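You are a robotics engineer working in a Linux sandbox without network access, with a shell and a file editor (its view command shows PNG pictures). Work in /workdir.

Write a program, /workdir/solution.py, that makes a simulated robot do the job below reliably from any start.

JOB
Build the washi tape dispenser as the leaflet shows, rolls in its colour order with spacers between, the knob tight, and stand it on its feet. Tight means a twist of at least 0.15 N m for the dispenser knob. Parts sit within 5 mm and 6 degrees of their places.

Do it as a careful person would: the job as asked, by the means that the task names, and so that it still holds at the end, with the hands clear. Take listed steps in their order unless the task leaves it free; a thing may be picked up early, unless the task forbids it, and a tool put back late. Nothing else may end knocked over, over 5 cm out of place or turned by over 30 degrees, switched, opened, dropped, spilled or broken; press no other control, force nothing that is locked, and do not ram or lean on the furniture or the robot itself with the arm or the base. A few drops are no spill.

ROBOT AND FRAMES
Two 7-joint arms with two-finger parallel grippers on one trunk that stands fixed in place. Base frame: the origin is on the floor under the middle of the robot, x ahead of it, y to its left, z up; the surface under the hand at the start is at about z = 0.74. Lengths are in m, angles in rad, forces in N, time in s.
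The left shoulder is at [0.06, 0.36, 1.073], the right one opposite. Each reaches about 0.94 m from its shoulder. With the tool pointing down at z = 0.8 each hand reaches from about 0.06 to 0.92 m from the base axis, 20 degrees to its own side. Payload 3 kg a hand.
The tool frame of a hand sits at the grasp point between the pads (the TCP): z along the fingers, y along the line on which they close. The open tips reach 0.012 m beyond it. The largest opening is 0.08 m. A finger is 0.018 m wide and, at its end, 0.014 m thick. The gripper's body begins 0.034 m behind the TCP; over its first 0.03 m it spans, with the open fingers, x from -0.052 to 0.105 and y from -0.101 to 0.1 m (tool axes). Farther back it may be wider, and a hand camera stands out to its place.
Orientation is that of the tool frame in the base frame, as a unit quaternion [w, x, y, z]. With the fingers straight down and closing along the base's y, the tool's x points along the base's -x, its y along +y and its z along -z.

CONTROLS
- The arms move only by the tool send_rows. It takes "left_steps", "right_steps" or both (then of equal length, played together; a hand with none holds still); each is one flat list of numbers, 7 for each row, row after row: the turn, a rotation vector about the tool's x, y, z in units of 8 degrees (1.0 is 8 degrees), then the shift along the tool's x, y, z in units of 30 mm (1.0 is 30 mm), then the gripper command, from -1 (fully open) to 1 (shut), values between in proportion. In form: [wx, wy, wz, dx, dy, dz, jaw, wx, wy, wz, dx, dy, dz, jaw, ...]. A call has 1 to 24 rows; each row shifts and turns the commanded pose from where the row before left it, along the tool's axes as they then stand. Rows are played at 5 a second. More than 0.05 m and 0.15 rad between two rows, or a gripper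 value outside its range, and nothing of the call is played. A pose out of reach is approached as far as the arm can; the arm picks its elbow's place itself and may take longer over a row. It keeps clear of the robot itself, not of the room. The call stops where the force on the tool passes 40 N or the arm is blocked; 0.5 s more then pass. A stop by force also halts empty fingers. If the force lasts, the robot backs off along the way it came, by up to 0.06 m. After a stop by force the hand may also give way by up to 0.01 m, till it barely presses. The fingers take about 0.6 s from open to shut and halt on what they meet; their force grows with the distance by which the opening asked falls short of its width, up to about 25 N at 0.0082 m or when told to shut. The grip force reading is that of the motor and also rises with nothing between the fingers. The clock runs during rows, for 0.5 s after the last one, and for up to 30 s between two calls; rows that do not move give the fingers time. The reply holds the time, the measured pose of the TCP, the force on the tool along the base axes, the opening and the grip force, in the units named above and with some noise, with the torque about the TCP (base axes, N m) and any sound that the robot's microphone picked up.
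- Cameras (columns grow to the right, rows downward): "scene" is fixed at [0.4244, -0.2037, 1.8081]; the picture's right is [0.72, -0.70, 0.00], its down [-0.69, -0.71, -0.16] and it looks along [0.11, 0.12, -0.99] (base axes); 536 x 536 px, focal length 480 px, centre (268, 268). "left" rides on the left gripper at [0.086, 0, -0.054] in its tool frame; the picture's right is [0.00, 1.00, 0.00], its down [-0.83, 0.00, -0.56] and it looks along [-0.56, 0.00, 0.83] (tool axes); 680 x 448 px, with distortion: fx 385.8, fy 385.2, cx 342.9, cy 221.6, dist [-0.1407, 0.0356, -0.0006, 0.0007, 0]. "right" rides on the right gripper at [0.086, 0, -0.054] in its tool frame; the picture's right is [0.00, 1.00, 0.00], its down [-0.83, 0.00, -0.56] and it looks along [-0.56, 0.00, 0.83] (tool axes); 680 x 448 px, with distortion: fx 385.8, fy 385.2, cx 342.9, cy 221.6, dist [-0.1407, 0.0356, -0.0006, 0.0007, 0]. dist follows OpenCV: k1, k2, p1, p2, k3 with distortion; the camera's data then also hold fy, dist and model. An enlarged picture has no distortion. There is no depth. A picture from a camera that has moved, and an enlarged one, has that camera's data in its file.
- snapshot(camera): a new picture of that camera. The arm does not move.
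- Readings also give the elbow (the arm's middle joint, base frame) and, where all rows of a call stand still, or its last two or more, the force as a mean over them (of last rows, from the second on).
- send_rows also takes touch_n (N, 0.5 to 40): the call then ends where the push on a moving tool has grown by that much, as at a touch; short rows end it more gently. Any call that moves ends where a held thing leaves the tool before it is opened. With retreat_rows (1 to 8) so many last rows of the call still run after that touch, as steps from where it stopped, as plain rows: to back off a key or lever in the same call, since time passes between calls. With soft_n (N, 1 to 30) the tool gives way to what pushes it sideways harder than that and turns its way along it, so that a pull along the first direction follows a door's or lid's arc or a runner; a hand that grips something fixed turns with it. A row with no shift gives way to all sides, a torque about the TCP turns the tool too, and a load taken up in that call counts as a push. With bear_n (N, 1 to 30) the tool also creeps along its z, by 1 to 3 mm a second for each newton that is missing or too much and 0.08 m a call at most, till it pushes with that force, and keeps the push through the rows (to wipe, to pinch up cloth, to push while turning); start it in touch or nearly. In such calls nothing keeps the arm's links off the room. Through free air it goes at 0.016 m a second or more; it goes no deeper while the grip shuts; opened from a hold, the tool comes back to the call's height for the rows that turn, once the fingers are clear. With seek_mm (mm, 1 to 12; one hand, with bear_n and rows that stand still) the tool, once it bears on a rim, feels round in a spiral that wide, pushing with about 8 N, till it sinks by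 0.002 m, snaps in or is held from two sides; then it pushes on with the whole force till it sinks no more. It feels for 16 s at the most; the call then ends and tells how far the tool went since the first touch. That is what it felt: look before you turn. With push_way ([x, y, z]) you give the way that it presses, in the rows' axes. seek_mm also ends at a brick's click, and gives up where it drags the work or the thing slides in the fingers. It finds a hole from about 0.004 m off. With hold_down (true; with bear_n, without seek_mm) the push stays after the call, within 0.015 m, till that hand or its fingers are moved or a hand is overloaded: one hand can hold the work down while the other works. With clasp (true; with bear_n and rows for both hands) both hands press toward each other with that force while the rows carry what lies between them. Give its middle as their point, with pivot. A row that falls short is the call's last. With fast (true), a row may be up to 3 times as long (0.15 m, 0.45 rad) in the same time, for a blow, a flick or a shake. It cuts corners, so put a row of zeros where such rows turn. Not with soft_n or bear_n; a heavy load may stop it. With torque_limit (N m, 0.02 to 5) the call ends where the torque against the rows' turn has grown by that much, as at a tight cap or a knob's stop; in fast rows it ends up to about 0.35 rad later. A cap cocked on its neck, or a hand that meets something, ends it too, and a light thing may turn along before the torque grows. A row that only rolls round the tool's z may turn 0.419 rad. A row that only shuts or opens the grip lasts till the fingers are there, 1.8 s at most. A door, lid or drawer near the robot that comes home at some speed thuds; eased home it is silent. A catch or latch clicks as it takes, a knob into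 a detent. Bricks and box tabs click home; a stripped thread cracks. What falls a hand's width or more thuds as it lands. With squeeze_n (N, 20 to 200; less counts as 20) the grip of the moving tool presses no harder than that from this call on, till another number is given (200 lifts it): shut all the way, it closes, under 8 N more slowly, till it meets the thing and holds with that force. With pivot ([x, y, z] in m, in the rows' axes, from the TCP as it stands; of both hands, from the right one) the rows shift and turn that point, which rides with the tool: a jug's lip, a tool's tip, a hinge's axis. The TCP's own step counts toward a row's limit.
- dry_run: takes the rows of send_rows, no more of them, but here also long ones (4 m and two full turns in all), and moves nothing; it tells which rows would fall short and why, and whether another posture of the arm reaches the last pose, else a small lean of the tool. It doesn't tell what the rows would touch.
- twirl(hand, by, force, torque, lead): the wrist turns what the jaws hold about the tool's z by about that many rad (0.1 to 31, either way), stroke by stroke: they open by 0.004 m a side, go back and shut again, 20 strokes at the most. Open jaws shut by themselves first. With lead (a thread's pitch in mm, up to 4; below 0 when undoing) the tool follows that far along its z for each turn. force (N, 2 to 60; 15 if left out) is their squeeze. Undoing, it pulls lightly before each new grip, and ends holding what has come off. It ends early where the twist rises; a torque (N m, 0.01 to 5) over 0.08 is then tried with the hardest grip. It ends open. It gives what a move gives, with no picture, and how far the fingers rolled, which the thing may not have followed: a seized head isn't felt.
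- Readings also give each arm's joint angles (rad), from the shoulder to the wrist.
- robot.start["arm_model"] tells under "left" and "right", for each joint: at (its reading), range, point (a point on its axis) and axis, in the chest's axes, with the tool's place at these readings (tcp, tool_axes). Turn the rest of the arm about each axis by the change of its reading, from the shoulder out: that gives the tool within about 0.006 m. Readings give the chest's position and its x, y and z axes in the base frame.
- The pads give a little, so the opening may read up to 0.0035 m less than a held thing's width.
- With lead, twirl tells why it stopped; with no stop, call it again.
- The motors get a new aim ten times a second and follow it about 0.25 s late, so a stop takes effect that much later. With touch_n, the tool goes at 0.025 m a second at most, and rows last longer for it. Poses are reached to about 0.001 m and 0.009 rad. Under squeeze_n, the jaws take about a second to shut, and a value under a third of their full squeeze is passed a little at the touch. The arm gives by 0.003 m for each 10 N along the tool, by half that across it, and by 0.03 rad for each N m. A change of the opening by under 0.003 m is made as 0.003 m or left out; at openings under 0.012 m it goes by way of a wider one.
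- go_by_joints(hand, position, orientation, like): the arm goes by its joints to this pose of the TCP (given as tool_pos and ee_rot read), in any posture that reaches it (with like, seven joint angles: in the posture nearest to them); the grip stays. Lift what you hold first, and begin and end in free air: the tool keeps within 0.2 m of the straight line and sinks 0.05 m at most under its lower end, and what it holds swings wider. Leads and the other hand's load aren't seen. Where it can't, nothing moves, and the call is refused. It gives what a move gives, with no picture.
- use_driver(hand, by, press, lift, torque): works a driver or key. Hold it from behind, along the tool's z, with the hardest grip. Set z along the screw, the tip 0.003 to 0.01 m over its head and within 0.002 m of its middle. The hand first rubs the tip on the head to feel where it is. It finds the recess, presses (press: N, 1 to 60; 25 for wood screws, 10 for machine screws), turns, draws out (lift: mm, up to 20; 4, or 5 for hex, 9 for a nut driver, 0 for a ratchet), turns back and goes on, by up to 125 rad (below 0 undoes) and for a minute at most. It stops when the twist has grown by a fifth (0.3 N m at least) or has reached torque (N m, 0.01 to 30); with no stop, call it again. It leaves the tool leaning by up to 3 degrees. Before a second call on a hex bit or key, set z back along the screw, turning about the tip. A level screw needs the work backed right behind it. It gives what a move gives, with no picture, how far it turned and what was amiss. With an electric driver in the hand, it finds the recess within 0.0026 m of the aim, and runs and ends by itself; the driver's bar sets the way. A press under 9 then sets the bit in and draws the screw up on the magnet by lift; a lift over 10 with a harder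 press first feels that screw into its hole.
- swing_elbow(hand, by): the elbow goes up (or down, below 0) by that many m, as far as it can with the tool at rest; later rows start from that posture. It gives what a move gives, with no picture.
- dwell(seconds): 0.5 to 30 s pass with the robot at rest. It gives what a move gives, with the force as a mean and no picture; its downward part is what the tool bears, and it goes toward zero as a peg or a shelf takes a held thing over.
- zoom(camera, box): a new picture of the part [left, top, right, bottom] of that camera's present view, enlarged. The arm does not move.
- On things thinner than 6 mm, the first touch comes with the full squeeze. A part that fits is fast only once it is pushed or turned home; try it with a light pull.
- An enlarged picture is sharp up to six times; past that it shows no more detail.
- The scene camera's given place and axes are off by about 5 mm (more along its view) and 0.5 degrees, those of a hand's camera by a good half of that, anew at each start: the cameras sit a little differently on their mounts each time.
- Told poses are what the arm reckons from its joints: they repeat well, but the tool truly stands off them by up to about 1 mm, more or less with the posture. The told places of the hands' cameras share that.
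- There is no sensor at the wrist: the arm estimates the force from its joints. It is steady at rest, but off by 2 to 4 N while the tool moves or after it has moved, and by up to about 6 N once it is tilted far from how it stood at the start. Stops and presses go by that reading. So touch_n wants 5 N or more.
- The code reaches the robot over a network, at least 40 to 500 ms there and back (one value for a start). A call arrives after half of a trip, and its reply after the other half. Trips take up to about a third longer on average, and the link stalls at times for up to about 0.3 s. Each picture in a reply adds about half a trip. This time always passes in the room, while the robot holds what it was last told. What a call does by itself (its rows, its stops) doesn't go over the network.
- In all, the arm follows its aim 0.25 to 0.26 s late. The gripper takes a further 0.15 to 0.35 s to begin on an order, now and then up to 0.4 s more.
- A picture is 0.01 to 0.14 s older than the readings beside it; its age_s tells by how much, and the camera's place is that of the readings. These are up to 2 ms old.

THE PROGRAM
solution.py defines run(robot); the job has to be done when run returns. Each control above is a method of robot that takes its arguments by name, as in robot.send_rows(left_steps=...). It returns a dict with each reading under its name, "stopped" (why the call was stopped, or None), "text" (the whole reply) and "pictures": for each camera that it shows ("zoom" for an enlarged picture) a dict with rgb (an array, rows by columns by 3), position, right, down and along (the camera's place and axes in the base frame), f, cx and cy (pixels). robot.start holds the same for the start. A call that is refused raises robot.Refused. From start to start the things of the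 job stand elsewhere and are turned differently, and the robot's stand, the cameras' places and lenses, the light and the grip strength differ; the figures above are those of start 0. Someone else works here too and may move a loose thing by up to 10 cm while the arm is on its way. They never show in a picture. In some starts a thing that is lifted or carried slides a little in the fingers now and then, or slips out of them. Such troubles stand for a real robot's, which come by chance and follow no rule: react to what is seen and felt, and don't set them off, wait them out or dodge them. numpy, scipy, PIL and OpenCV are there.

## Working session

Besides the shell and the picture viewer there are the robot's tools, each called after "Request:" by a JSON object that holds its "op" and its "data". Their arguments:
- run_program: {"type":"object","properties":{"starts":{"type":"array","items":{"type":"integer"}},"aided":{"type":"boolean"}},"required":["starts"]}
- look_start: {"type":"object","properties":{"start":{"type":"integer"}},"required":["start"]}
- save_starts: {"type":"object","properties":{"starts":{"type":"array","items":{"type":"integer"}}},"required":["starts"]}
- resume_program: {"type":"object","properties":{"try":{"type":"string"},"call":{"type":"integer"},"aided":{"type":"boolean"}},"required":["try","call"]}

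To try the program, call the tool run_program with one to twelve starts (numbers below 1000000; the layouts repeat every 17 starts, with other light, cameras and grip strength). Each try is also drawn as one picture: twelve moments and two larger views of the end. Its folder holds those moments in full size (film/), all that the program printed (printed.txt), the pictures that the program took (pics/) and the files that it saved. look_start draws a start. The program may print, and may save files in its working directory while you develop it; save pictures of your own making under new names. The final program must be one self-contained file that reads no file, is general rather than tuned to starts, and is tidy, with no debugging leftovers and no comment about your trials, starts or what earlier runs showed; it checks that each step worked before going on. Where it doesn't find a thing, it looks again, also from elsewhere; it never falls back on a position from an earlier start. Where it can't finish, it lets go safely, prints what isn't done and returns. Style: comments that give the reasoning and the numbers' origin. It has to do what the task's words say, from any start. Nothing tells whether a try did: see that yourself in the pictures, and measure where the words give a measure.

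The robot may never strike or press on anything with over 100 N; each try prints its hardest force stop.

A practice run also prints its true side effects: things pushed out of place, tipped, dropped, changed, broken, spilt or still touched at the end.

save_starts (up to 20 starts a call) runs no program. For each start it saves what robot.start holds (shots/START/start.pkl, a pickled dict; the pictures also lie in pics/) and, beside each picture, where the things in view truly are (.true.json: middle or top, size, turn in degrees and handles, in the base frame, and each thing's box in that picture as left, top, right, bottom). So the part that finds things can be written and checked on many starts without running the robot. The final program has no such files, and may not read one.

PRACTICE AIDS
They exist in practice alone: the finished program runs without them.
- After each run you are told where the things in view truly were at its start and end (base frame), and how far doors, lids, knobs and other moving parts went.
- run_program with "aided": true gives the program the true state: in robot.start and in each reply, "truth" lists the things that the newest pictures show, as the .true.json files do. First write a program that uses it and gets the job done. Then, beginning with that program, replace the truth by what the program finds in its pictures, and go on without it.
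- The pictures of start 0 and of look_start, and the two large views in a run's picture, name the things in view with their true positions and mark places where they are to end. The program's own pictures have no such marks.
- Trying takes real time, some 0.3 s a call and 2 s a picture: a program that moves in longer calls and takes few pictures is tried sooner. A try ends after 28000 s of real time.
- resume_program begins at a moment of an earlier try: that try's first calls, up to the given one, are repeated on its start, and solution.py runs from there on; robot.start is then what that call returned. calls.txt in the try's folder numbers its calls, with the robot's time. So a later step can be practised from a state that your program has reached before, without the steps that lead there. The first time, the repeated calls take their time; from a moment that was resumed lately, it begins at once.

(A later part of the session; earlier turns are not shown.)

View /workdir/view/sc0.png

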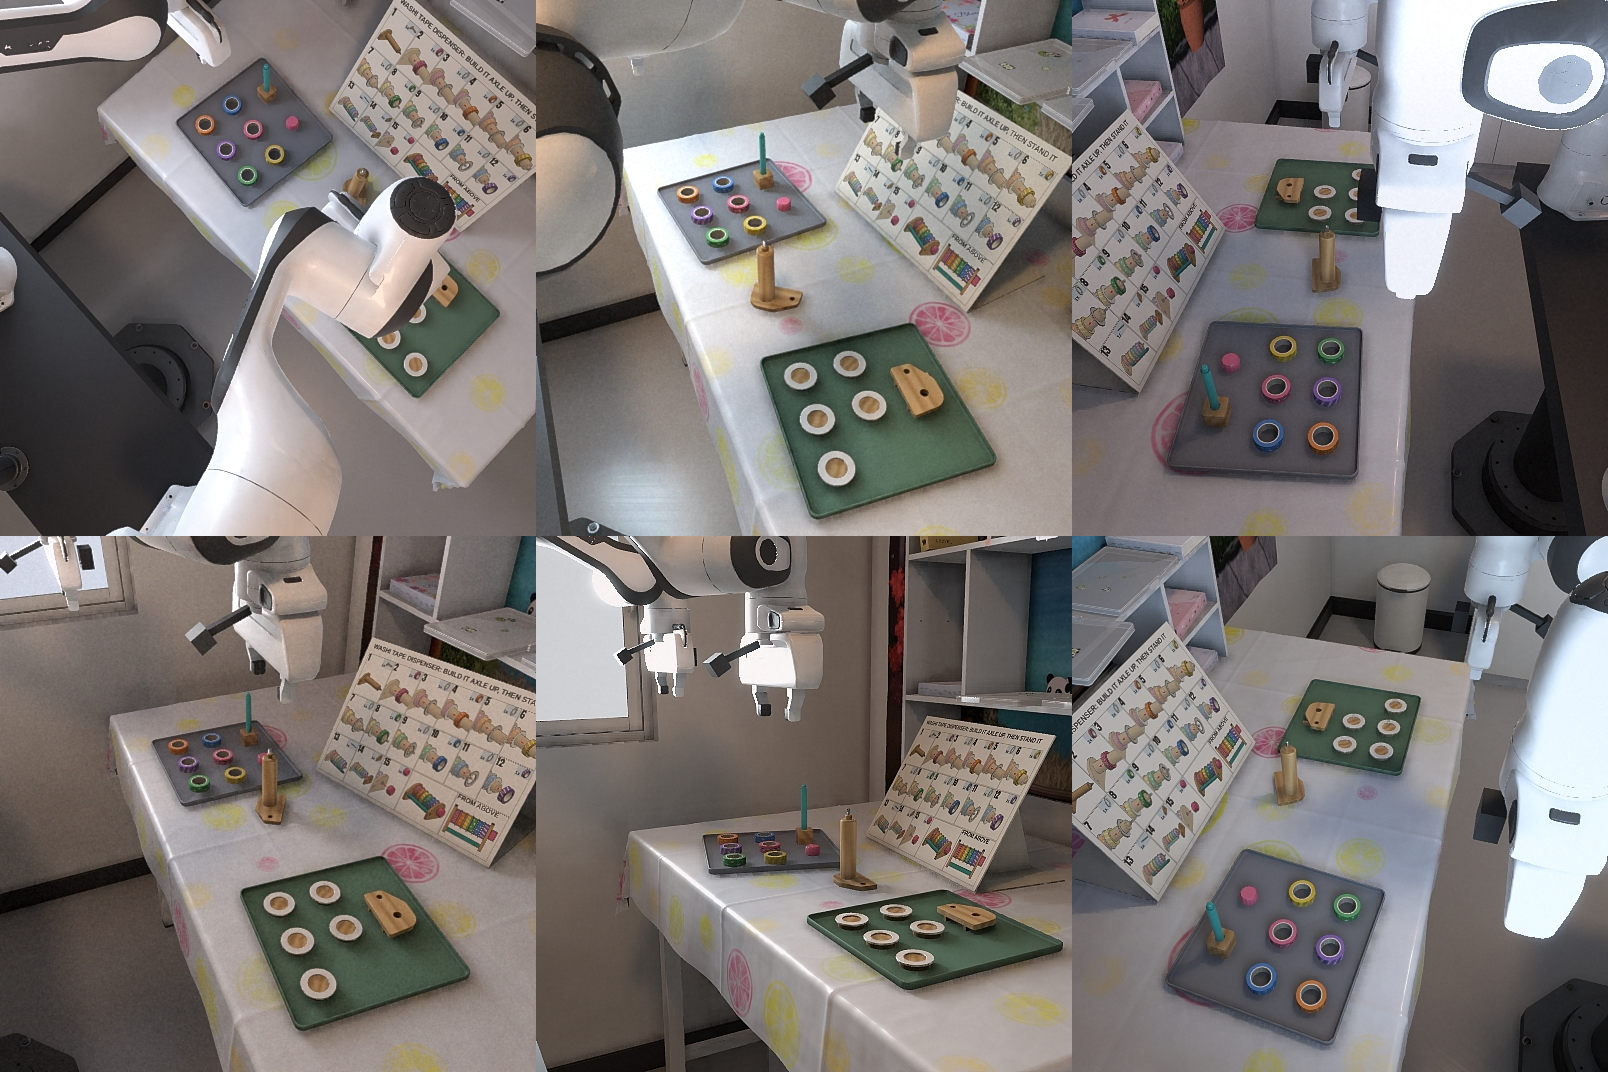

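View /workdir/view/sc1.png

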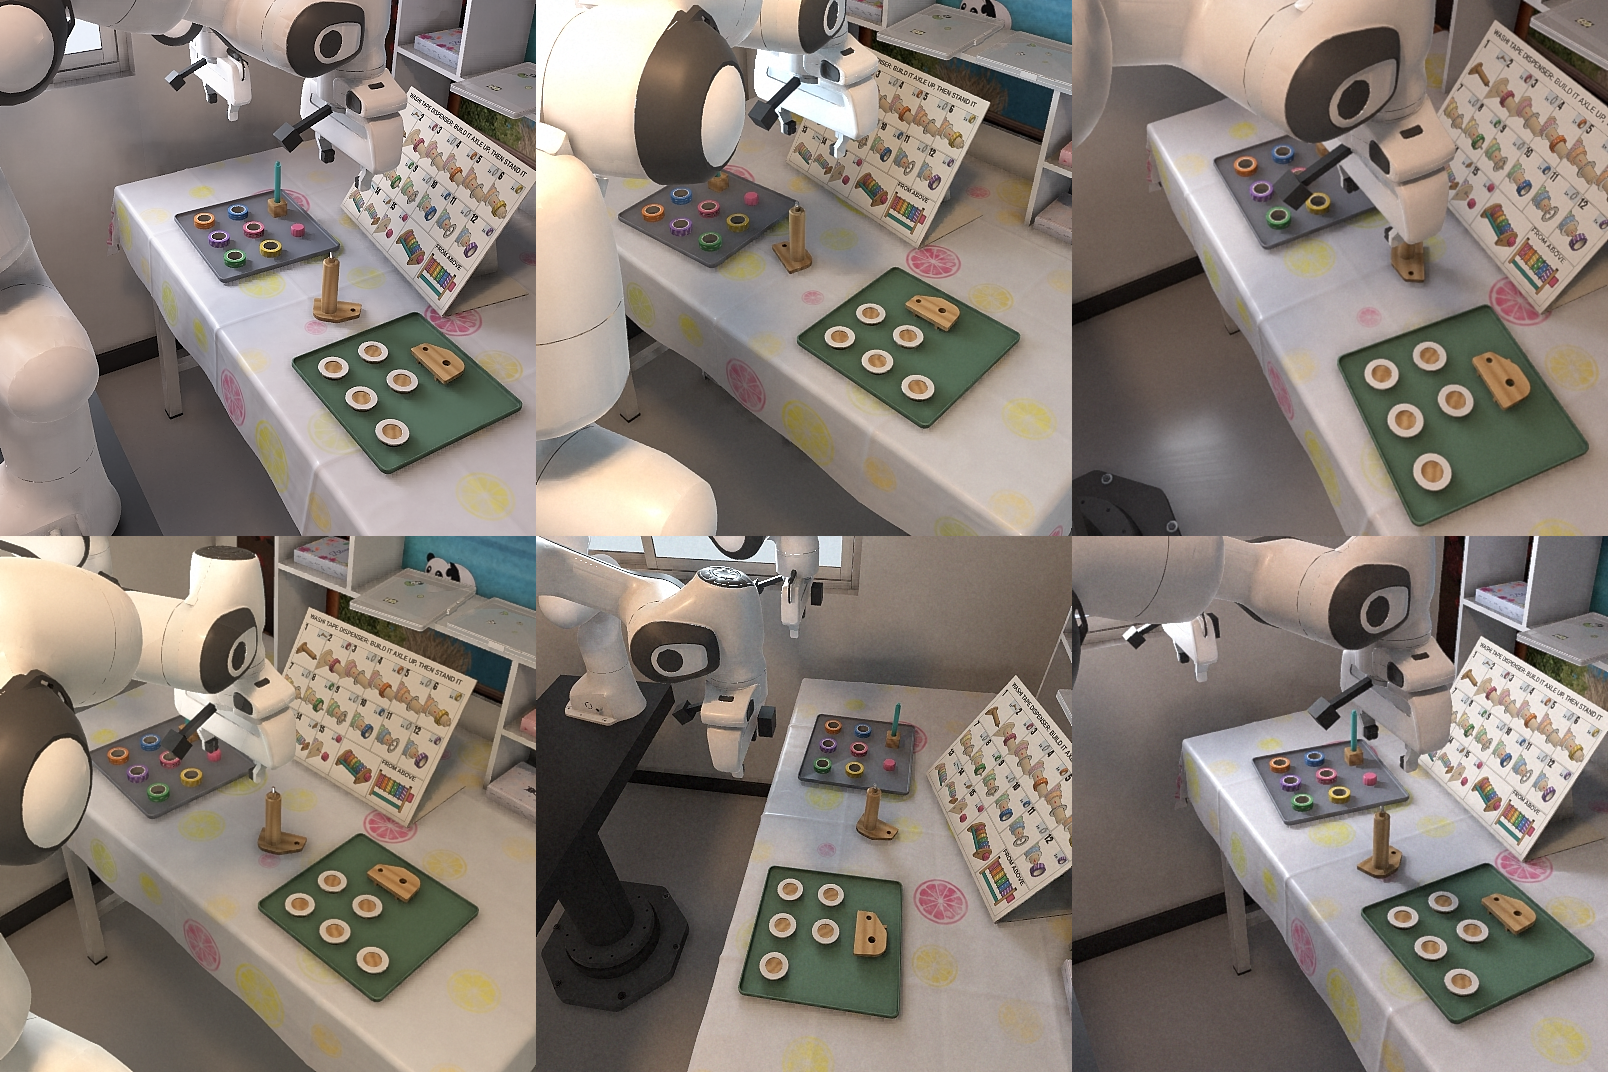

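View /workdir/view/sc2.png

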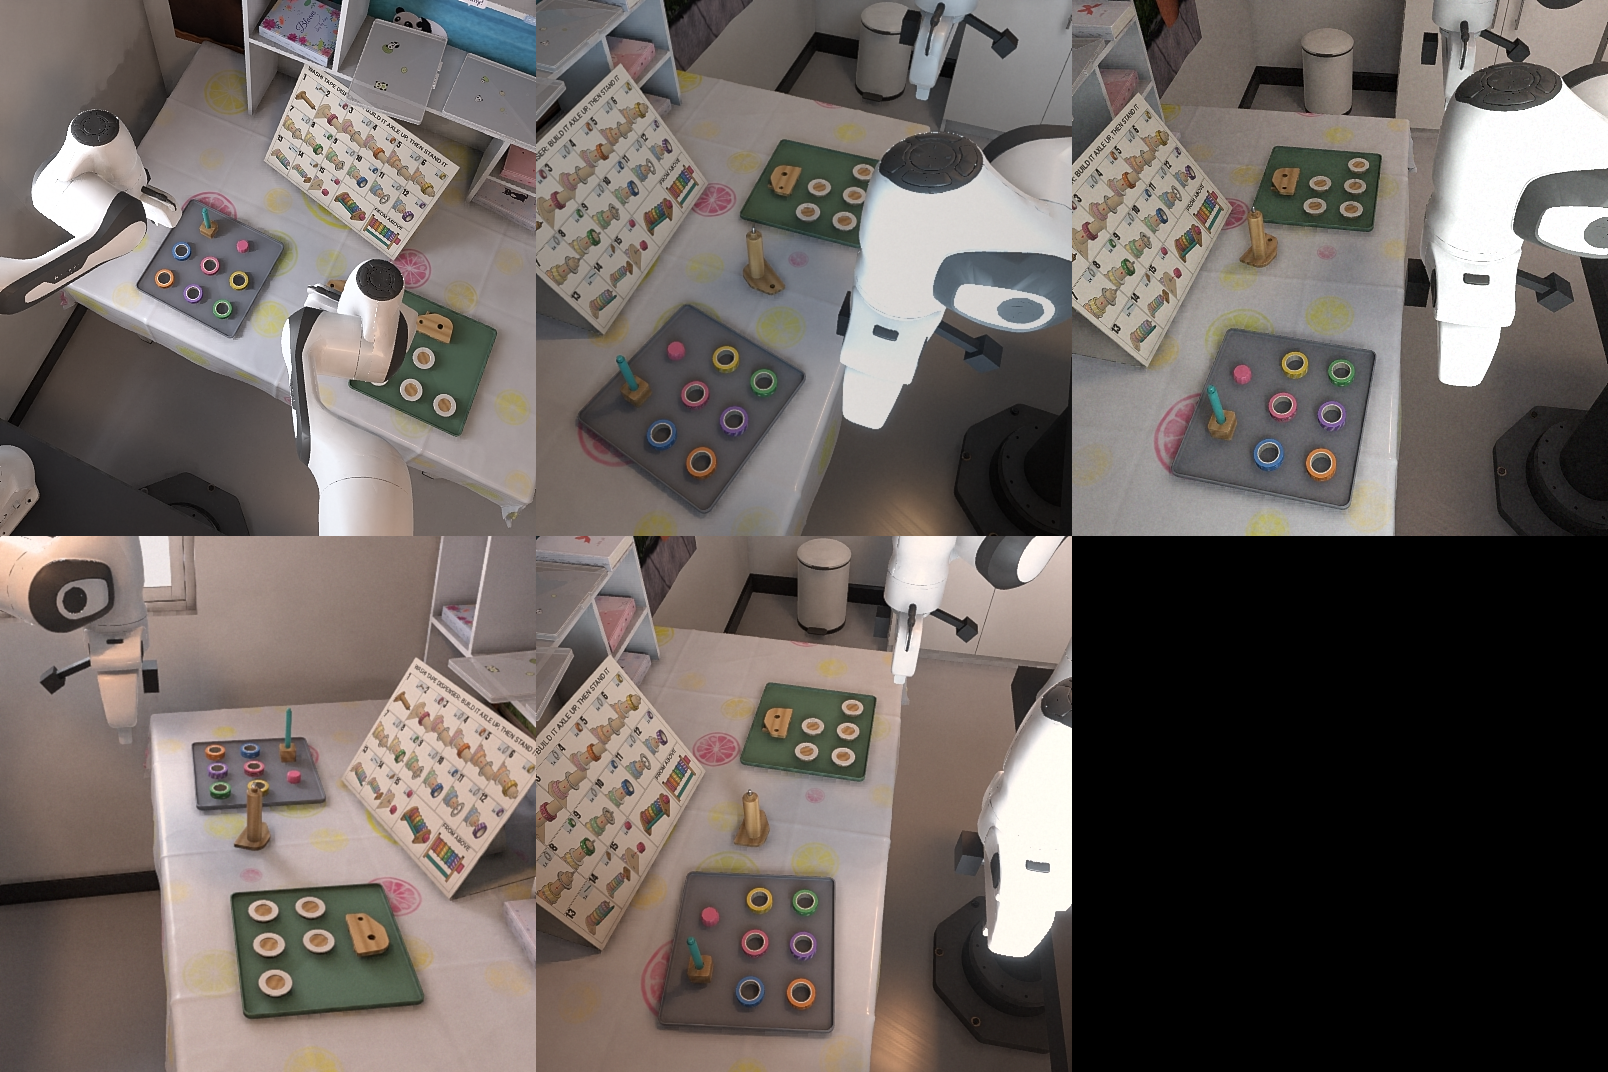

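```bash
cd /workdir; cat > solution.py <<'E'
import numpy as np, cv2, time, os, sys
def run(robot):
    print(os.getcwd(), os.listdir('.'), sys.version)
    print([a for a in dir(robot) if not a.startswith('_')])
    print(robot.start.get('truth'))
    for box in ([310,90,540,320],[340,100,440,200],[430,110,536,216],[315,170,415,270],[400,200,510,310],[230,200,310,300],[330,340,420,430],[215,145,285,225]):
        box=[min(b,536) for b in box]
        r=robot.zoom(camera='scene',box=box)
        print(r['text'])
        p=r['pictures']['zoom']
        print({k:(v if k!='rgb' else v.shape) for k,v in p.items()})
    r=robot.zoom(camera='right',box=[200,100,400,300])
    p=r['pictures']['zoom']
    print({k:(v if k!='rgb' else v.shape) for k,v in p.items()})
    r=robot.send_rows(left_steps=[0,0,0,0,0,0,-1])
    print(r['text'], r.keys(), r['pictures'].keys())
E
```

```text
(no output)
```

Request:
{"op": "run_program", "data": {"starts": [3], "aided": true}}

```text
start 3: the program ran to its end; ended at 1 s after 10 calls; force stops 0; side effects: none; picture: runs/002_start3/film.png
truly, at the start (base frame, m): dispenser axle middle [0.724, 0.018, 0.808], turned -32.0 degrees; pink washi roll middle [0.698, 0.225, 0.751], turned -90.0 degrees; spacer disc middle [0.634, -0.233, 0.753], turned -94.0 degrees; orange washi roll middle [0.618, 0.305, 0.751], turned -90.0 degrees; spacer disc middle [0.629, -0.313, 0.753], turned -94.0 degrees; yellow washi roll middle [0.698, 0.145, 0.751], turned -90.0 degrees; spacer disc middle [0.624, -0.392, 0.753], turned -94.0 degrees; green washi roll middle [0.618, 0.145, 0.751], turned -90.0 degrees; spacer disc middle [0.714, -0.238, 0.753], turned -94.0 degrees; blue washi roll middle [0.698, 0.305, 0.751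], turned -90.0 degrees; spacer disc middle [0.709, -0.318, 0.753], turned -94.0 degrees; purple washi roll middle [0.618, 0.225, 0.751], turned -90.0 degrees; tape rail middle [0.78, 0.275, 0.809], turned -90.0 degrees; dispenser side middle [0.791, -0.319, 0.756], turned 176.0 degrees; dispenser knob middle [0.78, 0.18, 0.753], turned -90.0 degrees; green spacer tray middle [0.711, -0.318, 0.746], turned -94.0 degrees
truly, at the end (base frame, m): dispenser axle middle [0.724, 0.018, 0.808], turned -32.0 degrees; pink washi roll middle [0.698, 0.225, 0.751], turned -90.0 degrees; spacer disc middle [0.634, -0.233, 0.753], turned -94.0 degrees; orange washi roll middle [0.618, 0.305, 0.751], turned -90.0 degrees; spacer disc middle [0.629, -0.313, 0.753], turned -94.0 degrees; yellow washi roll middle [0.698, 0.145, 0.751], turned -90.0 degrees; spacer disc middle [0.624, -0.392, 0.753], turned -94.0 degrees; green washi roll middle [0.618, 0.145, 0.751], turned -90.0 degrees; spacer disc middle [0.714, -0.238, 0.753], turned -94.0 degrees; blue washi roll middle [0.698, 0.305, 0.751], turned -90.0 degrees; spacer disc middle [0.709, -0.318, 0.753], turned -94.0 degrees; purple washi roll middle [0.618, 0.225, 0.751], turned -90.0 degrees; tape rail middle [0.78, 0.275, 0.809], turned -90.0 degrees; dispenser side middle [0.791, -0.319, 0.756], turned 176.0 degrees; dispenser knob middle [0.78, 0.18, 0.753], turned -90.0 degrees; green spacer tray middle [0.711, -0.318, 0.746], turned -94.0 degrees
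}
5.36 times; it has an f, cx and cy of its own
{'position': array([ 0.3688, -0.821 ,  1.4341]), 'right': array([ 0.9224, -0.3862,  0.    ]), 'down': array([-0.2329, -0.5563, -0.7977]), 'along': array([ 0.3081,  0.7358, -0.6031]), 'f': 3072.7, 'cx': 257.3, 'cy': 364.5, 'age_s': 0.092, 'rgb': (536, 536, 3)}
5.96 times; it has an f, cx and cy of its own
{'position': array([ 0.3688, -0.821 ,  1.4341]), 'right': array([ 0.9224, -0.3862,  0.    ]), 'down': array([-0.2329, -0.5563, -0.7977]), 'along': array([ 0.3081,  0.7358, -0.6031]), 'f': 3414.1, 'cx': -369.2, 'cy': -428.8, 'age_s': 0.095, 'rgb': (536, 536, 3)}
6.70 times; it has an f, cx and cy of its own
{'position': array([ 0.3688, -0.821 ,  1.4341]), 'right': array([ 0.9224, -0.3862,  0.    ]), 'down': array([-0.2329, -0.5563, -0.7977]), 'along': array([ 0.3081,  0.7358, -0.6031]), 'f': 3840.9, 'cx': 388.6, 'cy': 824.1, 'age_s': 0.108, 'rgb': (536, 536, 3)}
{'position': array([ 0.5574, -0.1669,  1.1679]), 'right': array([-6.e-04,  1.e+00,  4.e-04]), 'down': array([8.274e-01, 3.000e-04, 5.616e-01]), 'along': array([ 5.616e-01,  7.000e-04, -8.274e-01]), 'f': 838.2, 'cx': 437.6, 'cy': 273.7, 'age_s': 0.031, 'rgb': (449, 680, 3)}
clock: 1.4
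left_tool_pos: [0.4469, 0.3204, 1.1081]
left_ee_rot: [0.001, 0.0, 1.0, 0.0]
left_ft_force: [0.0, 0.0, 0.0]
left_mean force: [-0.02, 0.0, 0.01]
left_moment: [0.0, 0.0, 0.0]
left_opening: 0.08
left_finger_force: 0.0
left_joint angles: [0.052, -0.52, 0.044, 2.491, 0.023, 1.169, 0.082]
left_elbow: [-0.0261, 0.3608, 1.3879]
right_tool_pos: [0.645, -0.1666, 1.1132]
right_ee_rot: [0.0, 0.0, 1.0, 0.0]
right_ft_force: [0.0, 0.0, 0.1]
right_mean force: [0.0, -0.01, -0.02]
right_moment: [0.0, 0.0, 0.0]
right_opening: 0.08
right_finger_force: 0.0
right_joint angles: [0.251, 0.183, 0.073, 1.724, -0.014, 1.236, 0.328]
right_elbow: [0.1928, -0.3201, 1.3689]
left joints allow a turn about the tool's z of: [4.712, -2.967]
chest position: [0.0002, -0.0, 1.073]
chest axes: [[1.0, 0.0, 0.0], [0.0, 1.0, 0.0], [0.0, 0.0, 1.0]] dict_keys(['stopped', 'text', 'clock', 'left_tool_pos', 'left_ee_rot', 'left_ft_force', 'left_mean force', 'left_moment', 'left_opening', 'left_finger_force', 'left_joint angles', 'left_elbow', 'right_tool_pos', 'right_ee_rot', 'right_ft_force', 'right_mean force', 'right_moment', 'right_opening', 'right_finger_force', 'right_joint angles', 'right_elbow', "left joints allow a turn about the tool's z of", 'chest position', 'chest axes', 'truth', 'pictures']) dict_keys([])
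```

```bash
cd /workdir; ls -R runs | head -60; head -c 2500 runs/002_start3/printed.txt; cat runs/002_start3/calls.txt; python3 -c "
import cv2, numpy as np,glob
f=sorted(glob.glob('runs/002_start3/pics/*zoom*.png'))
print(f)
ims=[cv2.resize(cv2.imread(x),(536,536)) for x in f[:8]]
cv2.imwrite('view/a.png',np.vstack([np.hstack(ims[1:3]),np.hstack(ims[3:5])]))
cv2.imwrite('view/b.png',np.hstack(ims[5:8]))
"
```

```text
runs:
002_start3

runs/002_start3:
calls.txt
film
film.png
pics
printed.txt
solution.py

runs/002_start3/film:
00_0s.png
01_0s.png
02_0s.png
03_0s.png
04_0s.png
05_0s.png
06_1s.png
07_1s.png
08_1s.png
09_1s.png
10_1s.png
11_1s.png

runs/002_start3/pics:
000_left.json
000_left.png
000_right.json
000_right.png
000_scene.json
000_scene.png
001_zoom.json
001_zoom.png
002_zoom.json
002_zoom.png
003_zoom.json
003_zoom.png
004_zoom.json
004_zoom.png
005_zoom.json
005_zoom.png
006_zoom.json
006_zoom.png
007_zoom.json
007_zoom.png
008_zoom.json
008_zoom.png
009_zoom.json
009_zoom.png
/workdir/runs/002_start3 ['.link', 'solution.py', 'printed.txt', 'pics'] 3.13.15 (main, Aug  5 2026, 12:25:43) [GCC 15.3.0]
['Refused', 'start']
[{'name': 'dispenser axle', 'centre': [0.724, 0.018, 0.808], 'size': [0.056, 0.089, 0.136], 'yaw': -32.0, 'tilt': 0, 'foot_top_z': [0.74, 0.876]}, {'name': 'pink washi roll', 'centre': [0.698, 0.225, 0.751], 'size': [0.043, 0.043, 0.015], 'yaw': -90.0, 'tilt': 0, 'foot_top_z': [0.744, 0.759]}, {'name': 'spacer disc', 'centre': [0.634, -0.233, 0.753], 'size': [0.05, 0.05, 0.003], 'yaw': -94.0, 'tilt': 0, 'foot_top_z': [0.752, 0.755]}, {'name': 'orange washi roll', 'centre': [0.618, 0.305, 0.751], 'size': [0.043, 0.043, 0.015], 'yaw': -90.0, 'tilt': 0, 'foot_top_z': [0.744, 0.759]}, {'name': 'spacer disc', 'centre': [0.629, -0.313, 0.753], 'size':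 [0.05, 0.05, 0.003], 'yaw': -94.0, 'tilt': 0, 'foot_top_z': [0.752, 0.755]}, {'name': 'yellow washi roll', 'centre': [0.698, 0.145, 0.751], 'size': [0.043, 0.043, 0.015], 'yaw': -90.0, 'tilt': 0, 'foot_top_z': [0.744, 0.759]}, {'name': 'spacer disc', 'centre': [0.624, -0.392, 0.753], 'size': [0.05, 0.05, 0.003], 'yaw': -94.0, 'tilt': 0, 'foot_top_z': [0.752, 0.755]}, {'name': 'green washi roll', 'centre': [0.618, 0.145, 0.751], 'size': [0.043, 0.043, 0.015], 'yaw': -90.0, 'tilt': 0, 'foot_top_z': [0.744, 0.759]}, {'name': 'spacer disc', 'centre': [0.714, -0.238, 0.753], 'size': [0.05, 0.05, 0.003], 'yaw': -94.0, 'tilt': 0, 'foot_top_z': [0.752, 0.755]}, {'name': 'blue washi roll', 'centre': [0.698, 0.305, 0.751], 'size': [0.043, 0.043, 0.015], 'yaw': -90.0, 'tilt': 0, 'foot_top_z': [0.744, 0.759]}, {'name': 'spacer disc', 'centre': [0.709, -0.318, 0.753], 'size': [0.05, 0.05, 0.003], 'yaw': -94.0, 'tilt': 0, 'foot_top_z': [0.752, 0.755]}, {'name': 'purple washi roll', 'centre': [0.618, 0.225, 0.751], 'size': [0.043, 0.043, 0.015], 'yaw': -90.0, 'tilt': 0, 'foot_top_z': [0.744, 0.759]}, {'name': 'tape rail', 'centre': [0.78, 0.275, 0.809], 'size': [0.013, 0.013, 0.123], 'yaw': -90.0, 'tilt': 0, 'foot_top_z': [0.748, 0.871]}, {'name': 'dispenser side', 'centre': [0.791, -0.319, 0.756], 'size': [0.056, 0.089, 0.009], 'yaw': 176.0, 'tilt': 0, 'foot_top_z': [0.752, 0.761]}, {'name': 'dispenser knob', 'centre': [0.78, 0.18, 0.753], 'size': [0.03, 0.03, 0.018], 'yaw': -90.0, 'tilt': 0, 'foot_top_z': [0.744, 0.762]}, {'name': 'green spacer tray', 'centre': [0.711, -0.318, 0.746], 'size': [0.27, 0.27, 0.012], 'yaw': -94.0, 'tilt': 0, 'foot_top_z': [0.74, 0.752]}]
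2.33 times; it has1 0.0 s zoom
2 0.1 s zoom
3 0.2 s zoom
4 0.3 s zoom
5 0.4 s zoom
6 0.4 s zoom
7 0.5 s zoom
8 0.6 s zoom
9 0.7 s zoom
10 1.4 s send_rows
['runs/002_start3/pics/001_zoom.png', 'runs/002_start3/pics/002_zoom.png', 'runs/002_start3/pics/003_zoom.png', 'runs/002_start3/pics/004_zoom.png', 'runs/002_start3/pics/005_zoom.png', 'runs/002_start3/pics/006_zoom.png', 'runs/002_start3/pics/007_zoom.png', 'runs/002_start3/pics/008_zoom.png', 'runs/002_start3/pics/009_zoom.png']
```

View /workdir/view/a.png

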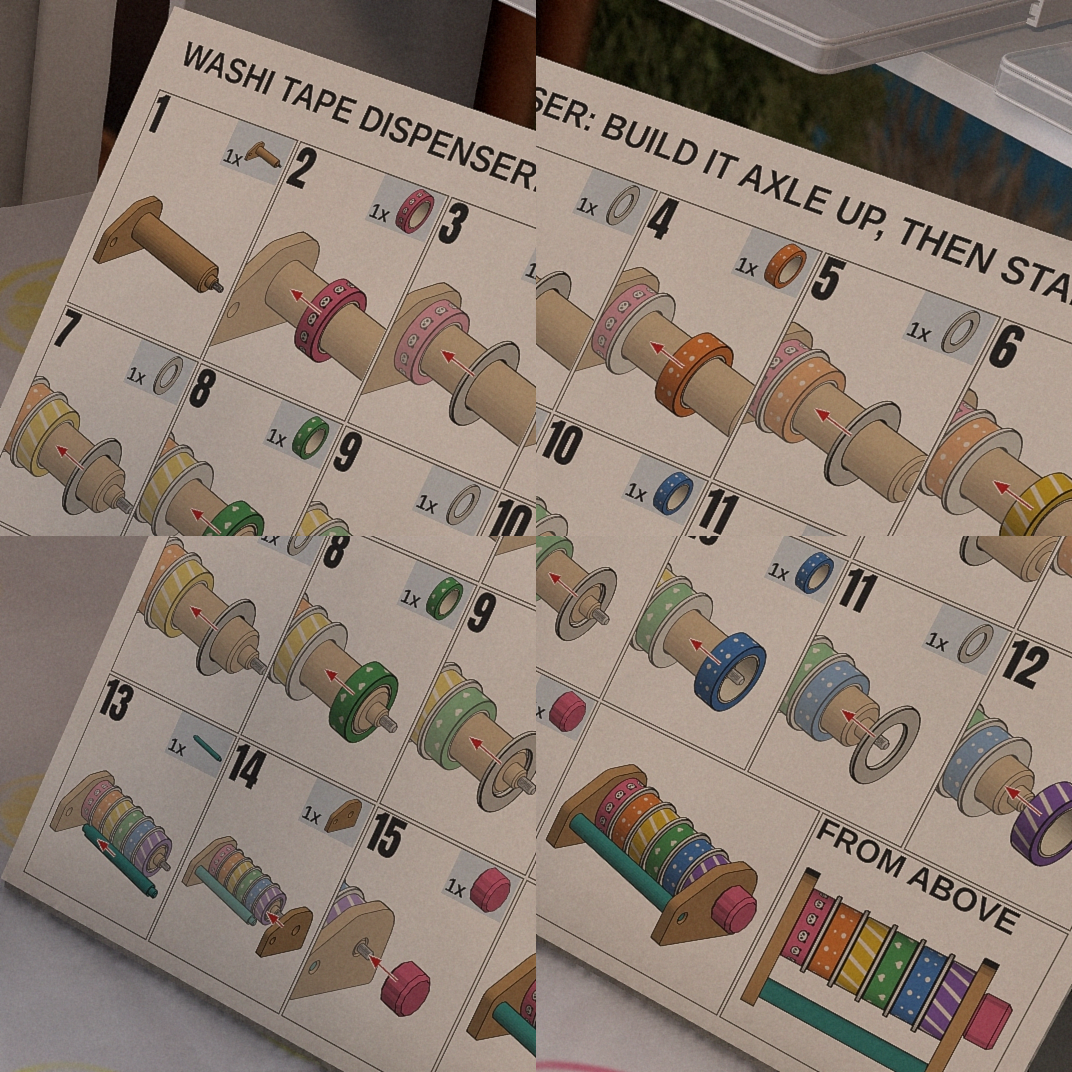

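View /workdir/view/b.png

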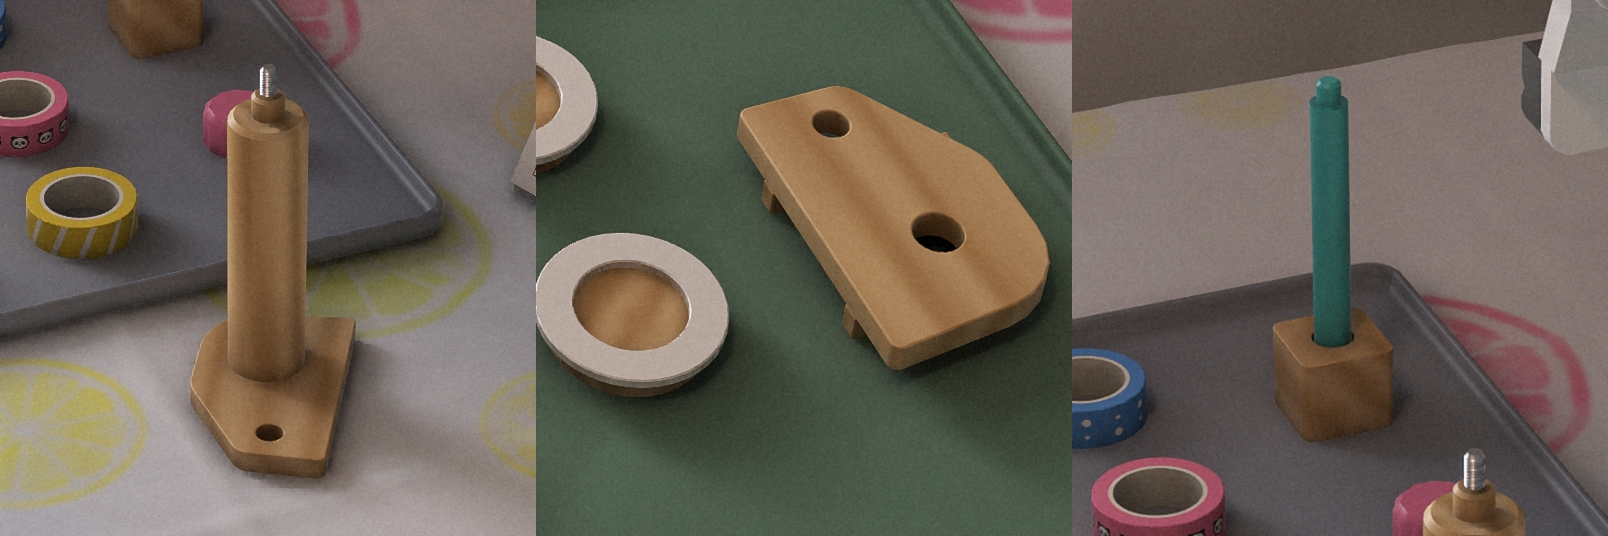

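```bash
cd /workdir
python3 - <<'E'
import pickle, numpy as np
from scipy.spatial.transform import Rotation as Ro
np.set_printoptions(precision=4,suppress=True,linewidth=200)
for i in range(17):
    s=pickle.load(open(f'/workdir/shots/{i}/start.pkl','rb'))
    out=[]
    for h in ['left','right']:
        q=s[h+'_ee_rot']; R=Ro.from_quat([*q[1:],q[0]]).as_matrix()
        p=s['pictures'][h]
        out+= [np.array(s[h+'_tool_pos']),R.T@(p['position']-s[h+'_tool_pos']), R.T@p['along'], p['f']]
    print(i,*out, s['arm_model']['left']['point'][0], s['chest position'], s['pictures']['left']['dist'][:2], s['pictures']['right']['dist'][:2], s['pictures']['left']['rgb'].shape)
E
python3 -c "
import cv2, numpy as np
ims=[cv2.imread(f'/workdir/shots/{i}/pics/000_{c}.png') for i in [1,4,5,15] for c in ['left','right']]
ims=[cv2.resize(m,None,fx=.6,fy=.6,interpolation=cv2.INTER_AREA) for m in ims]
cv2.imwrite('/workdir/view/a.png',np.vstack([np.hstack(ims[:4]),np.hstack(ims[4:])]))
"
```

```text
0 [0.6548 0.2446 1.1162] [ 0.0865 -0.0003 -0.0549] [-0.5622  0.0012  0.827 ] 385.8 [ 0.6242 -0.2118  1.0572] [ 0.0871  0.0006 -0.0544] [-0.5618  0.0013  0.8273] 385.8 [0.06, 0.36, 0.0] [-0.0002, 0.0002, 1.0731] [-0.1407  0.0356] [-0.1407  0.0356] (448, 680, 3)
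1 [0.4427 0.4888 1.0384] [ 0.0864 -0.0002 -0.0549] [-0.5616 -0.0012  0.8274] 385.8 [ 0.6571 -0.0406  1.1237] [ 0.0868  0.0014 -0.0546] [-0.5617 -0.0004  0.8274] 385.8 [0.06, 0.36, 0.0] [0.0001, -0.0, 1.0732] [-0.1407  0.0356] [-0.1407  0.0356] (448, 680, 3)
2 [0.4295 0.3196 1.1124] [ 0.0861 -0.0004 -0.0551] [-0.561   0.0005  0.8277] 385.8 [ 0.5666 -0.1368  1.0352] [ 0.0877  0.0002 -0.0543] [-0.5622  0.0011  0.827 ] 385.8 [0.06, 0.36, 0.0] [0.0002, 0.0, 1.0729] [-0.1407  0.0356] [-0.1407  0.0356] (448, 680, 3)
3 [0.447  0.3203 1.1081] [ 0.0864 -0.0004 -0.0549] [-0.5615  0.0007  0.8274] 385.8 [ 0.645  -0.1668  1.1132] [ 0.0876 -0.0003 -0.0547] [-0.5618  0.0006  0.8273] 385.8 [0.06, 0.36, 0.0] [0.0002, -0.0, 1.073] [-0.1407  0.0356] [-0.1407  0.0356] (448, 680, 3)
4 [0.5475 0.3752 1.075 ] [ 0.0867  0.0004 -0.0549] [-0.5619 -0.0018  0.8271] 385.8 [ 0.5531 -0.1011  1.0651] [ 0.0863  0.0013 -0.0549] [-0.5621 -0.0004  0.8271] 385.8 [0.06, 0.36, 0.0] [0.0001, -0.0001, 1.0731] [-0.1407  0.0356] [-0.1407  0.0356] (448, 680, 3)
5 [0.4809 0.2699 1.1015] [ 0.0861  0.0004 -0.0549] [-0.561  -0.0017  0.8279] 385.8 [ 0.5522 -0.2187  1.0253] [ 0.0851  0.0006 -0.0544] [-0.561  -0.0009  0.8278] 385.8 [0.06, 0.36, 0.0] [0.0001, 0.0, 1.0729] [-0.1407  0.0356] [-0.1407  0.0356] (448, 680, 3)
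6 [0.5662 0.2158 1.0149] [ 0.086   0.0007 -0.0549] [-0.5623  0.0012  0.827 ] 385.8 [ 0.5412 -0.2594  1.1048] [ 0.0846 -0.0004 -0.0549] [-0.5623  0.0015  0.8269] 385.8 [0.06, 0.36, 0.0] [-0.0001, -0.0, 1.073] [-0.1407  0.0356] [-0.1407  0.0356] (448, 680, 3)
7 [0.5503 0.429  1.1033] [ 0.086  -0.0008 -0.0548] [-0.5634  0.0004  0.8263] 385.8 [ 0.6067 -0.1205  1.1007] [ 0.0879 -0.0003 -0.0545] [-0.5632  0.0006  0.8263] 385.8 [0.06, 0.36, 0.0] [-0.0001, 0.0001, 1.073] [-0.1407  0.0356] [-0.1407  0.0356] (448, 680, 3)
8 [0.5073 0.2901 1.1194] [ 0.0863 -0.0001 -0.055 ] [-0.5621 -0.0003  0.8271] 385.8 [ 0.6059 -0.2003  1.0789] [ 0.0873  0.0007 -0.0543] [-0.5625 -0.0003  0.8268] 385.8 [0.06, 0.36, 0.0] [-0.0, 0.0001, 1.0728] [-0.1407  0.0356] [-0.1407  0.0356] (448, 680, 3)
9 [0.6167 0.3306 1.0638] [ 0.0858 -0.0004 -0.0549] [-0.5626  0.0006  0.8267] 385.8 [ 0.5132 -0.153   1.0861] [ 0.0867 -0.0005 -0.0546] [-0.563   0.0003  0.8265] 385.8 [0.06, 0.36, 0.0] [-0.0001, 0.0001, 1.0729] [-0.1407  0.0356] [-0.1407  0.0356] (448, 680, 3)
10 [0.5895 0.3012 1.0611] [ 0.086   0.0001 -0.0547] [-0.5622 -0.0007  0.827 ] 385.8 [ 0.5702 -0.1258  1.0373] [ 0.0854  0.0003 -0.0546] [-0.5625 -0.0011  0.8268] 385.8 [0.06, 0.36, 0.0] [-0.0001, 0.0, 1.0728] [-0.1407  0.0356] [-0.1407  0.0356] (448, 680, 3)
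11 [0.5021 0.3157 1.0578] [ 0.086  -0.0004 -0.0551] [-0.5611  0.0017  0.8277] 385.8 [ 0.5973 -0.1924  1.1142] [ 0.0872 -0.0013 -0.0547] [-0.5607  0.0022  0.828 ] 385.8 [0.06, 0.36, 0.0] [0.0002, 0.0, 1.0728] [-0.1407  0.0356] [-0.1407  0.0356] (448, 680, 3)
12 [0.6294 0.2633 1.1086] [ 0.0868 -0.0001 -0.0549] [-0.5619 -0.0006  0.8271] 385.8 [ 0.6177 -0.1992  1.0342] [ 0.0867  0.0011 -0.0548] [-0.562   0.0007  0.8271] 385.8 [0.06, 0.36, 0.0] [0.0001, 0.0, 1.0731] [-0.1407  0.0356] [-0.1407  0.0356] (448, 680, 3)
13 [0.4829 0.3696 1.056 ] [ 0.0857 -0.0003 -0.0549] [-0.563  -0.0004  0.8264] 385.8 [ 0.5412 -0.0918  1.124 ] [ 0.087  -0.0011 -0.0543] [-0.5631 -0.0007  0.8264] 385.8 [0.06, 0.36, 0.0] [-0.0001, -0.0, 1.0729] [-0.1407  0.0356] [-0.1407  0.0356] (448, 680, 3)
14 [0.5209 0.2854 1.0691] [ 0.0859 -0.0002 -0.0544] [-0.5621  0.0008  0.8271] 385.8 [ 0.5099 -0.1791  1.0919] [ 0.0864 -0.0011 -0.0543] [-0.562   0.0009  0.8271] 385.8 [0.06, 0.36, 0.0] [-0.0001, -0.0002, 1.0731] [-0.1407  0.0356] [-0.1407  0.0356] (448, 680, 3)
15 [0.4991 0.454  1.0166] [ 0.0862  0.0005 -0.055 ] [-0.5623  0.0004  0.8269] 385.8 [ 0.5171 -0.0245  1.0974] [ 0.0851  0.0004 -0.0544] [-0.563  -0.0002  0.8265] 385.8 [0.06, 0.36, 0.0] [-0.0, -0.0002, 1.0731] [-0.1407  0.0356] [-0.1407  0.0356] (448, 680, 3)
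16 [0.3568 0.3855 1.0546] [ 0.0865  0.0005 -0.0547] [-0.5638 -0.0001  0.8259] 385.8 [ 0.4824 -0.0507  1.0427] [ 0.0853  0.0008 -0.0547] [-0.5633  0.0011  0.8263] 385.8 [0.06, 0.36, 0.0] [0.0, -0.0001, 1.0729] [-0.1407  0.0356] [-0.1407  0.0356] (448, 680, 3)
```

View /workdir/view/a.png

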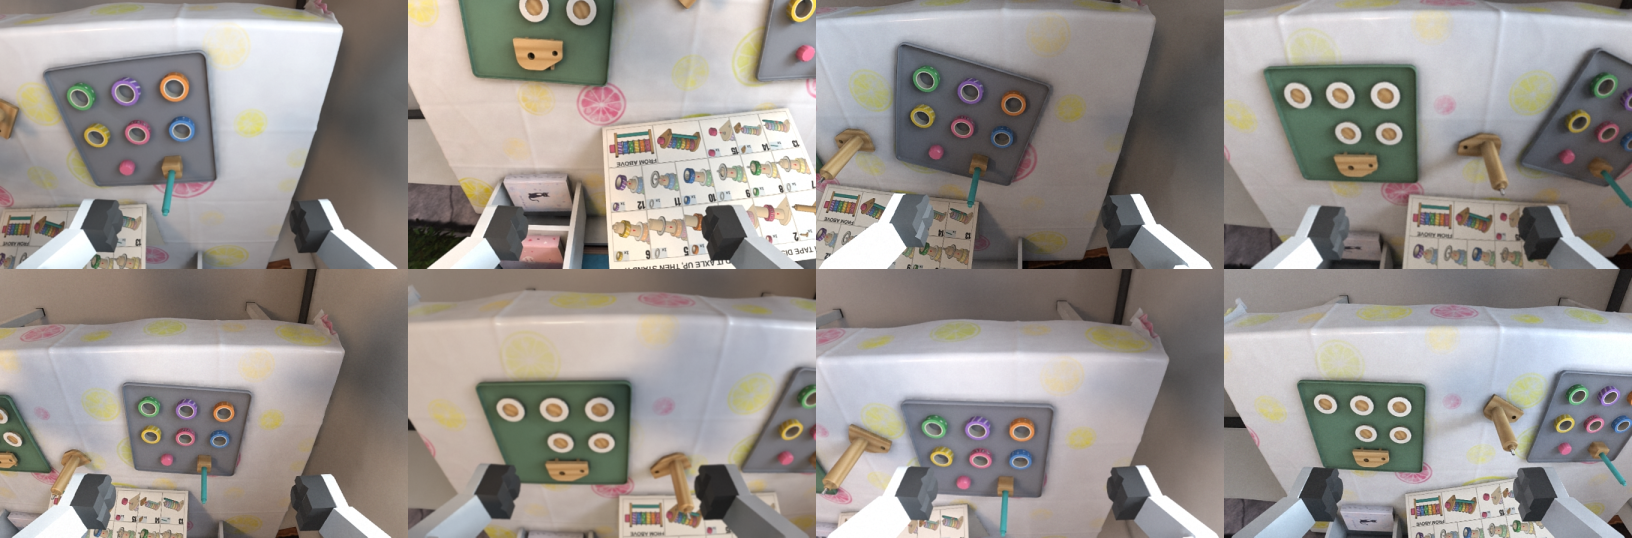

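```bash
mkdir -p /workdir/dev; cd /workdir/dev; cat > base.py <<'E'
import numpy as np, cv2, pickle
from scipy.spatial.transform import Rotation as Rot
np.set_printoptions(precision=4,suppress=True,linewidth=200)
UP=np.array([0,0,1.])
def rot(v): return Rot.from_rotvec(np.asarray(v,float)).as_matrix()
def rotvec(R): return Rot.from_matrix(R).as_rotvec()
def pose(R=np.eye(3),p=(0,0,0)):
    T=np.eye(4);T[:3,:3]=R;T[:3,3]=p;return T
def inv(T): return pose(T[:3,:3].T,-T[:3,:3].T@T[:3,3])
def apply(T,P): return np.asarray(P)@T[:3,:3].T+T[:3,3]
def down(yaw=0.,lean=0.,roll=0.):
    return rot([0,0,yaw])@rot([0,-lean,0])@rot([roll,0,0])@np.diag([-1.,1,-1])
class Chain:
    def __init__(s,m,chest):
        s.q0=np.array(m['at']);s.lim=np.array(m['range']);s.pt=np.array(m['point'])+chest
        s.ax=np.array(m['axis']);s.ax/=np.linalg.norm(s.ax,axis=1)[:,None]
        s.T0=pose(Rot.from_matrix(np.array(m['tool_axes']).T).as_matrix(),np.array(m['tcp'])+chest)
    def fk(s,q):
        T=np.eye(4);P=[];A=[]
        Rs=Rot.from_rotvec(s.ax*(q-s.q0)[:,None]).as_matrix()
        for i in range(7):
            P.append(apply(T,s.pt[i]));A.append(T[:3,:3]@s.ax[i])
            T=T@pose(Rs[i],s.pt[i]-Rs[i]@s.pt[i])
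        return T@s.T0,np.array(P),np.array(A)
class Arm:
    def __init__(s,robot,side):
        s.robot,s.side=robot,side;s.jaw=-1.;s.note(robot.start)
    def note(s,r):
        s.r=r;q=r[s.side+'_ee_rot']
        s.T=pose(Rot.from_quat([*q[1:],q[0]]).as_matrix(),r[s.side+'_tool_pos'])
        s.q=np.array(r[s.side+'_joint angles']);s.opening=r[s.side+'_opening'];s.F=np.array(r[s.side+'_ft_force']);s.M=np.array(r[s.side+'_moment'])
        return r
    def rows(s,A,B,step=.04,turn=.13,n=None):
        w=rotvec(A[:3,:3].T@B[:3,:3]);d=B[:3,3]-A[:3,3]
        n=n or max(1,int(np.ceil(max(np.linalg.norm(d)/step,np.linalg.norm(w)/turn))))
        return [[*(w/n/np.radians(8)),*((A[:3,:3]@rot(w*i/n)).T@d/n/.03),s.jaw] for i in range(n)]
    def send(s,rows,**kw):
        for i in range(0,len(rows),24):
            r=s.note(s.robot.send_rows(**{s.side+'_steps':[float(v) for row in rows[i:i+24] for v in row]},**kw))
            if r['stopped']: print('STOPPED',r['stopped']);break
        return r
    def move(s,T,step=.04,turn=.13,settle=0,**kw):
        r=s.send(s.rows(s.T,T,step,turn)+[[0]*6+[s.jaw]]*settle,**kw)
        print(s.side,'at',s.T[:3,3],'err mm',(s.T[:3,3]-T[:3,3])*1e3,'deg',np.degrees(rotvec(s.T[:3,:3]@T[:3,:3].T)).round(2),'F',s.F,'M',s.M,'open',s.opening,'q',s.q)
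        return r
    def grip(s,w,**kw):
        s.jaw=1-2*w/.08
        r=s.send([[0]*6+[s.jaw]],**kw)
        print('grip',w,s.opening,r[s.side+'_finger_force'],s.F,[l for l in r['text'].split('\n') if not l.startswith(('left','right','chest','clock'))])
        return r
MOUNT=pose(np.array([[0,1,0],[-.827,0,-.562],[-.562,0,.827]]).T,[.086,0,-.054])
def cam_pose(p): return pose(np.array([p['right'],p['down'],p['along']]).T,p['position'])
def project(p,P,T=None):
    T=cam_pose(p) if T is None else T
    Q=(np.asarray(P)-T[:3,3])@T[:3,:3];x=Q[...,0]/Q[...,2];y=Q[...,1]/Q[...,2]
    if 'dist' in p:
        k1,k2,p1,p2,k3=p['dist'];r=x*x+y*y;k=1+r*(k1+r*(k2+r*k3))
        x,y=x*k+2*p1*x*y+p2*(r+2*x*x),y*k+p1*(r+2*y*y)+2*p2*x*y
    return np.stack([p['f']*x+p['cx'],p.get('fy',p['f'])*y+p['cy']],-1)
def aim(P,dist,yaw,lean=0,off=0):
    """tool pose whose camera sees P at dist, off rad above the picture's middle"""
    R=down(yaw,lean);C=R@MOUNT[:3,:3]
    d=C@np.array([0,-np.sin(off),np.cos(off)])
    return pose(R,np.asarray(P)-dist*d-R@MOUNT[:3,3])
E
cd ..; cat > solution.py <<'E'
import sys; sys.path.insert(0,'/workdir/dev')
from base import *
def run(robot):
    L,R=Arm(robot,'left'),Arm(robot,'right')
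    tr={}
    for t in robot.start['truth']: tr.setdefault(t['name'],[]).append(np.array(t['centre']))
    log=[]
    def shot(a,tag,P,size):
        r=robot.snapshot(camera=a.side);p=r['pictures'][a.side]
        if not log: print(r.keys(), r['text'])
        M=inv(a.T)@cam_pose(p);print('mount',M[:3,3],M[:3,2])
        log.append((tag,a.side,a.T.copy(),p))
        if size:
            u=project(p,P);h=size/np.linalg.norm(P-p['position'])*p['f']/2
            box=[max(0,u[0]-h*1.5),max(0,u[1]-h),min(680,u[0]+h*1.5),min(448,u[1]+h)]
            z=robot.zoom(camera=a.side,box=[int(b) for b in box])['pictures']['zoom']
            log.append((tag+'_z',a.side,a.T.copy(),z))
    def view(a,tag,P,d,yaw,lean,size,off=0.15):
        T=aim(P,d,np.radians(yaw),np.radians(lean),off)
        if T[2,3]<0.80: print('too low',tag,T[2,3]);return
        hi=max(T[2,3],a.T[2,3],0.92)
        a.move(pose(a.T[:3,:3],[*a.T[:2,3],hi]));a.move(pose(T[:3,:3],[*T[:2,3],hi]));a.move(T,settle=2)
        shot(a,tag,np.array(P),size)
    ax=tr['dispenser axle'][0];side=tr['dispenser side'][0];sp=tr['spacer disc'][0]
    for yaw,lean in [(0,0),(70,0),(-70,0),(0,-22),(90,15)]:
        view(R,'side',side,0.16,yaw,lean,0.1)
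    for yaw,lean in [(0,0),(70,0),(-70,0),(0,-22),(-60,20)]:
        view(R,'spacer',sp,0.16,yaw,lean,0.06)
    for yaw,lean in [(0,0),(70,0),(-70,0),(30,-22),(30,25)]:
        top=np.array([ax[0],ax[1],0.86])
        view(R,'axle',top,0.16,yaw,lean,0.05,-0.05)
    R.move(pose(down(),[0.5,-0.35,1.0]))
    pk=tr['pink washi roll'][0];kn=tr['dispenser knob'][0];rl=tr['tape rail'][0]
    gr=tr['green washi roll'][0]
    for yaw,lean in [(0,0),(70,0),(-70,0),(0,-22),(0,20)]:
        view(L,'roll',gr,0.16,yaw,lean,0.06)
    for yaw,lean in [(0,0),(40,-20),(-30,15)]:
        view(L,'knob',kn,0.26,yaw,lean,0.05)
    for yaw,lean in [(0,0),(70,0),(-70,0),(0,25)]:
        view(L,'rail',rl+[0,0,.055],0.16,yaw,lean,0.04,-0.05)
    pickle.dump(log,open('log.pkl','wb'))
E
```

```text
(no output)
```

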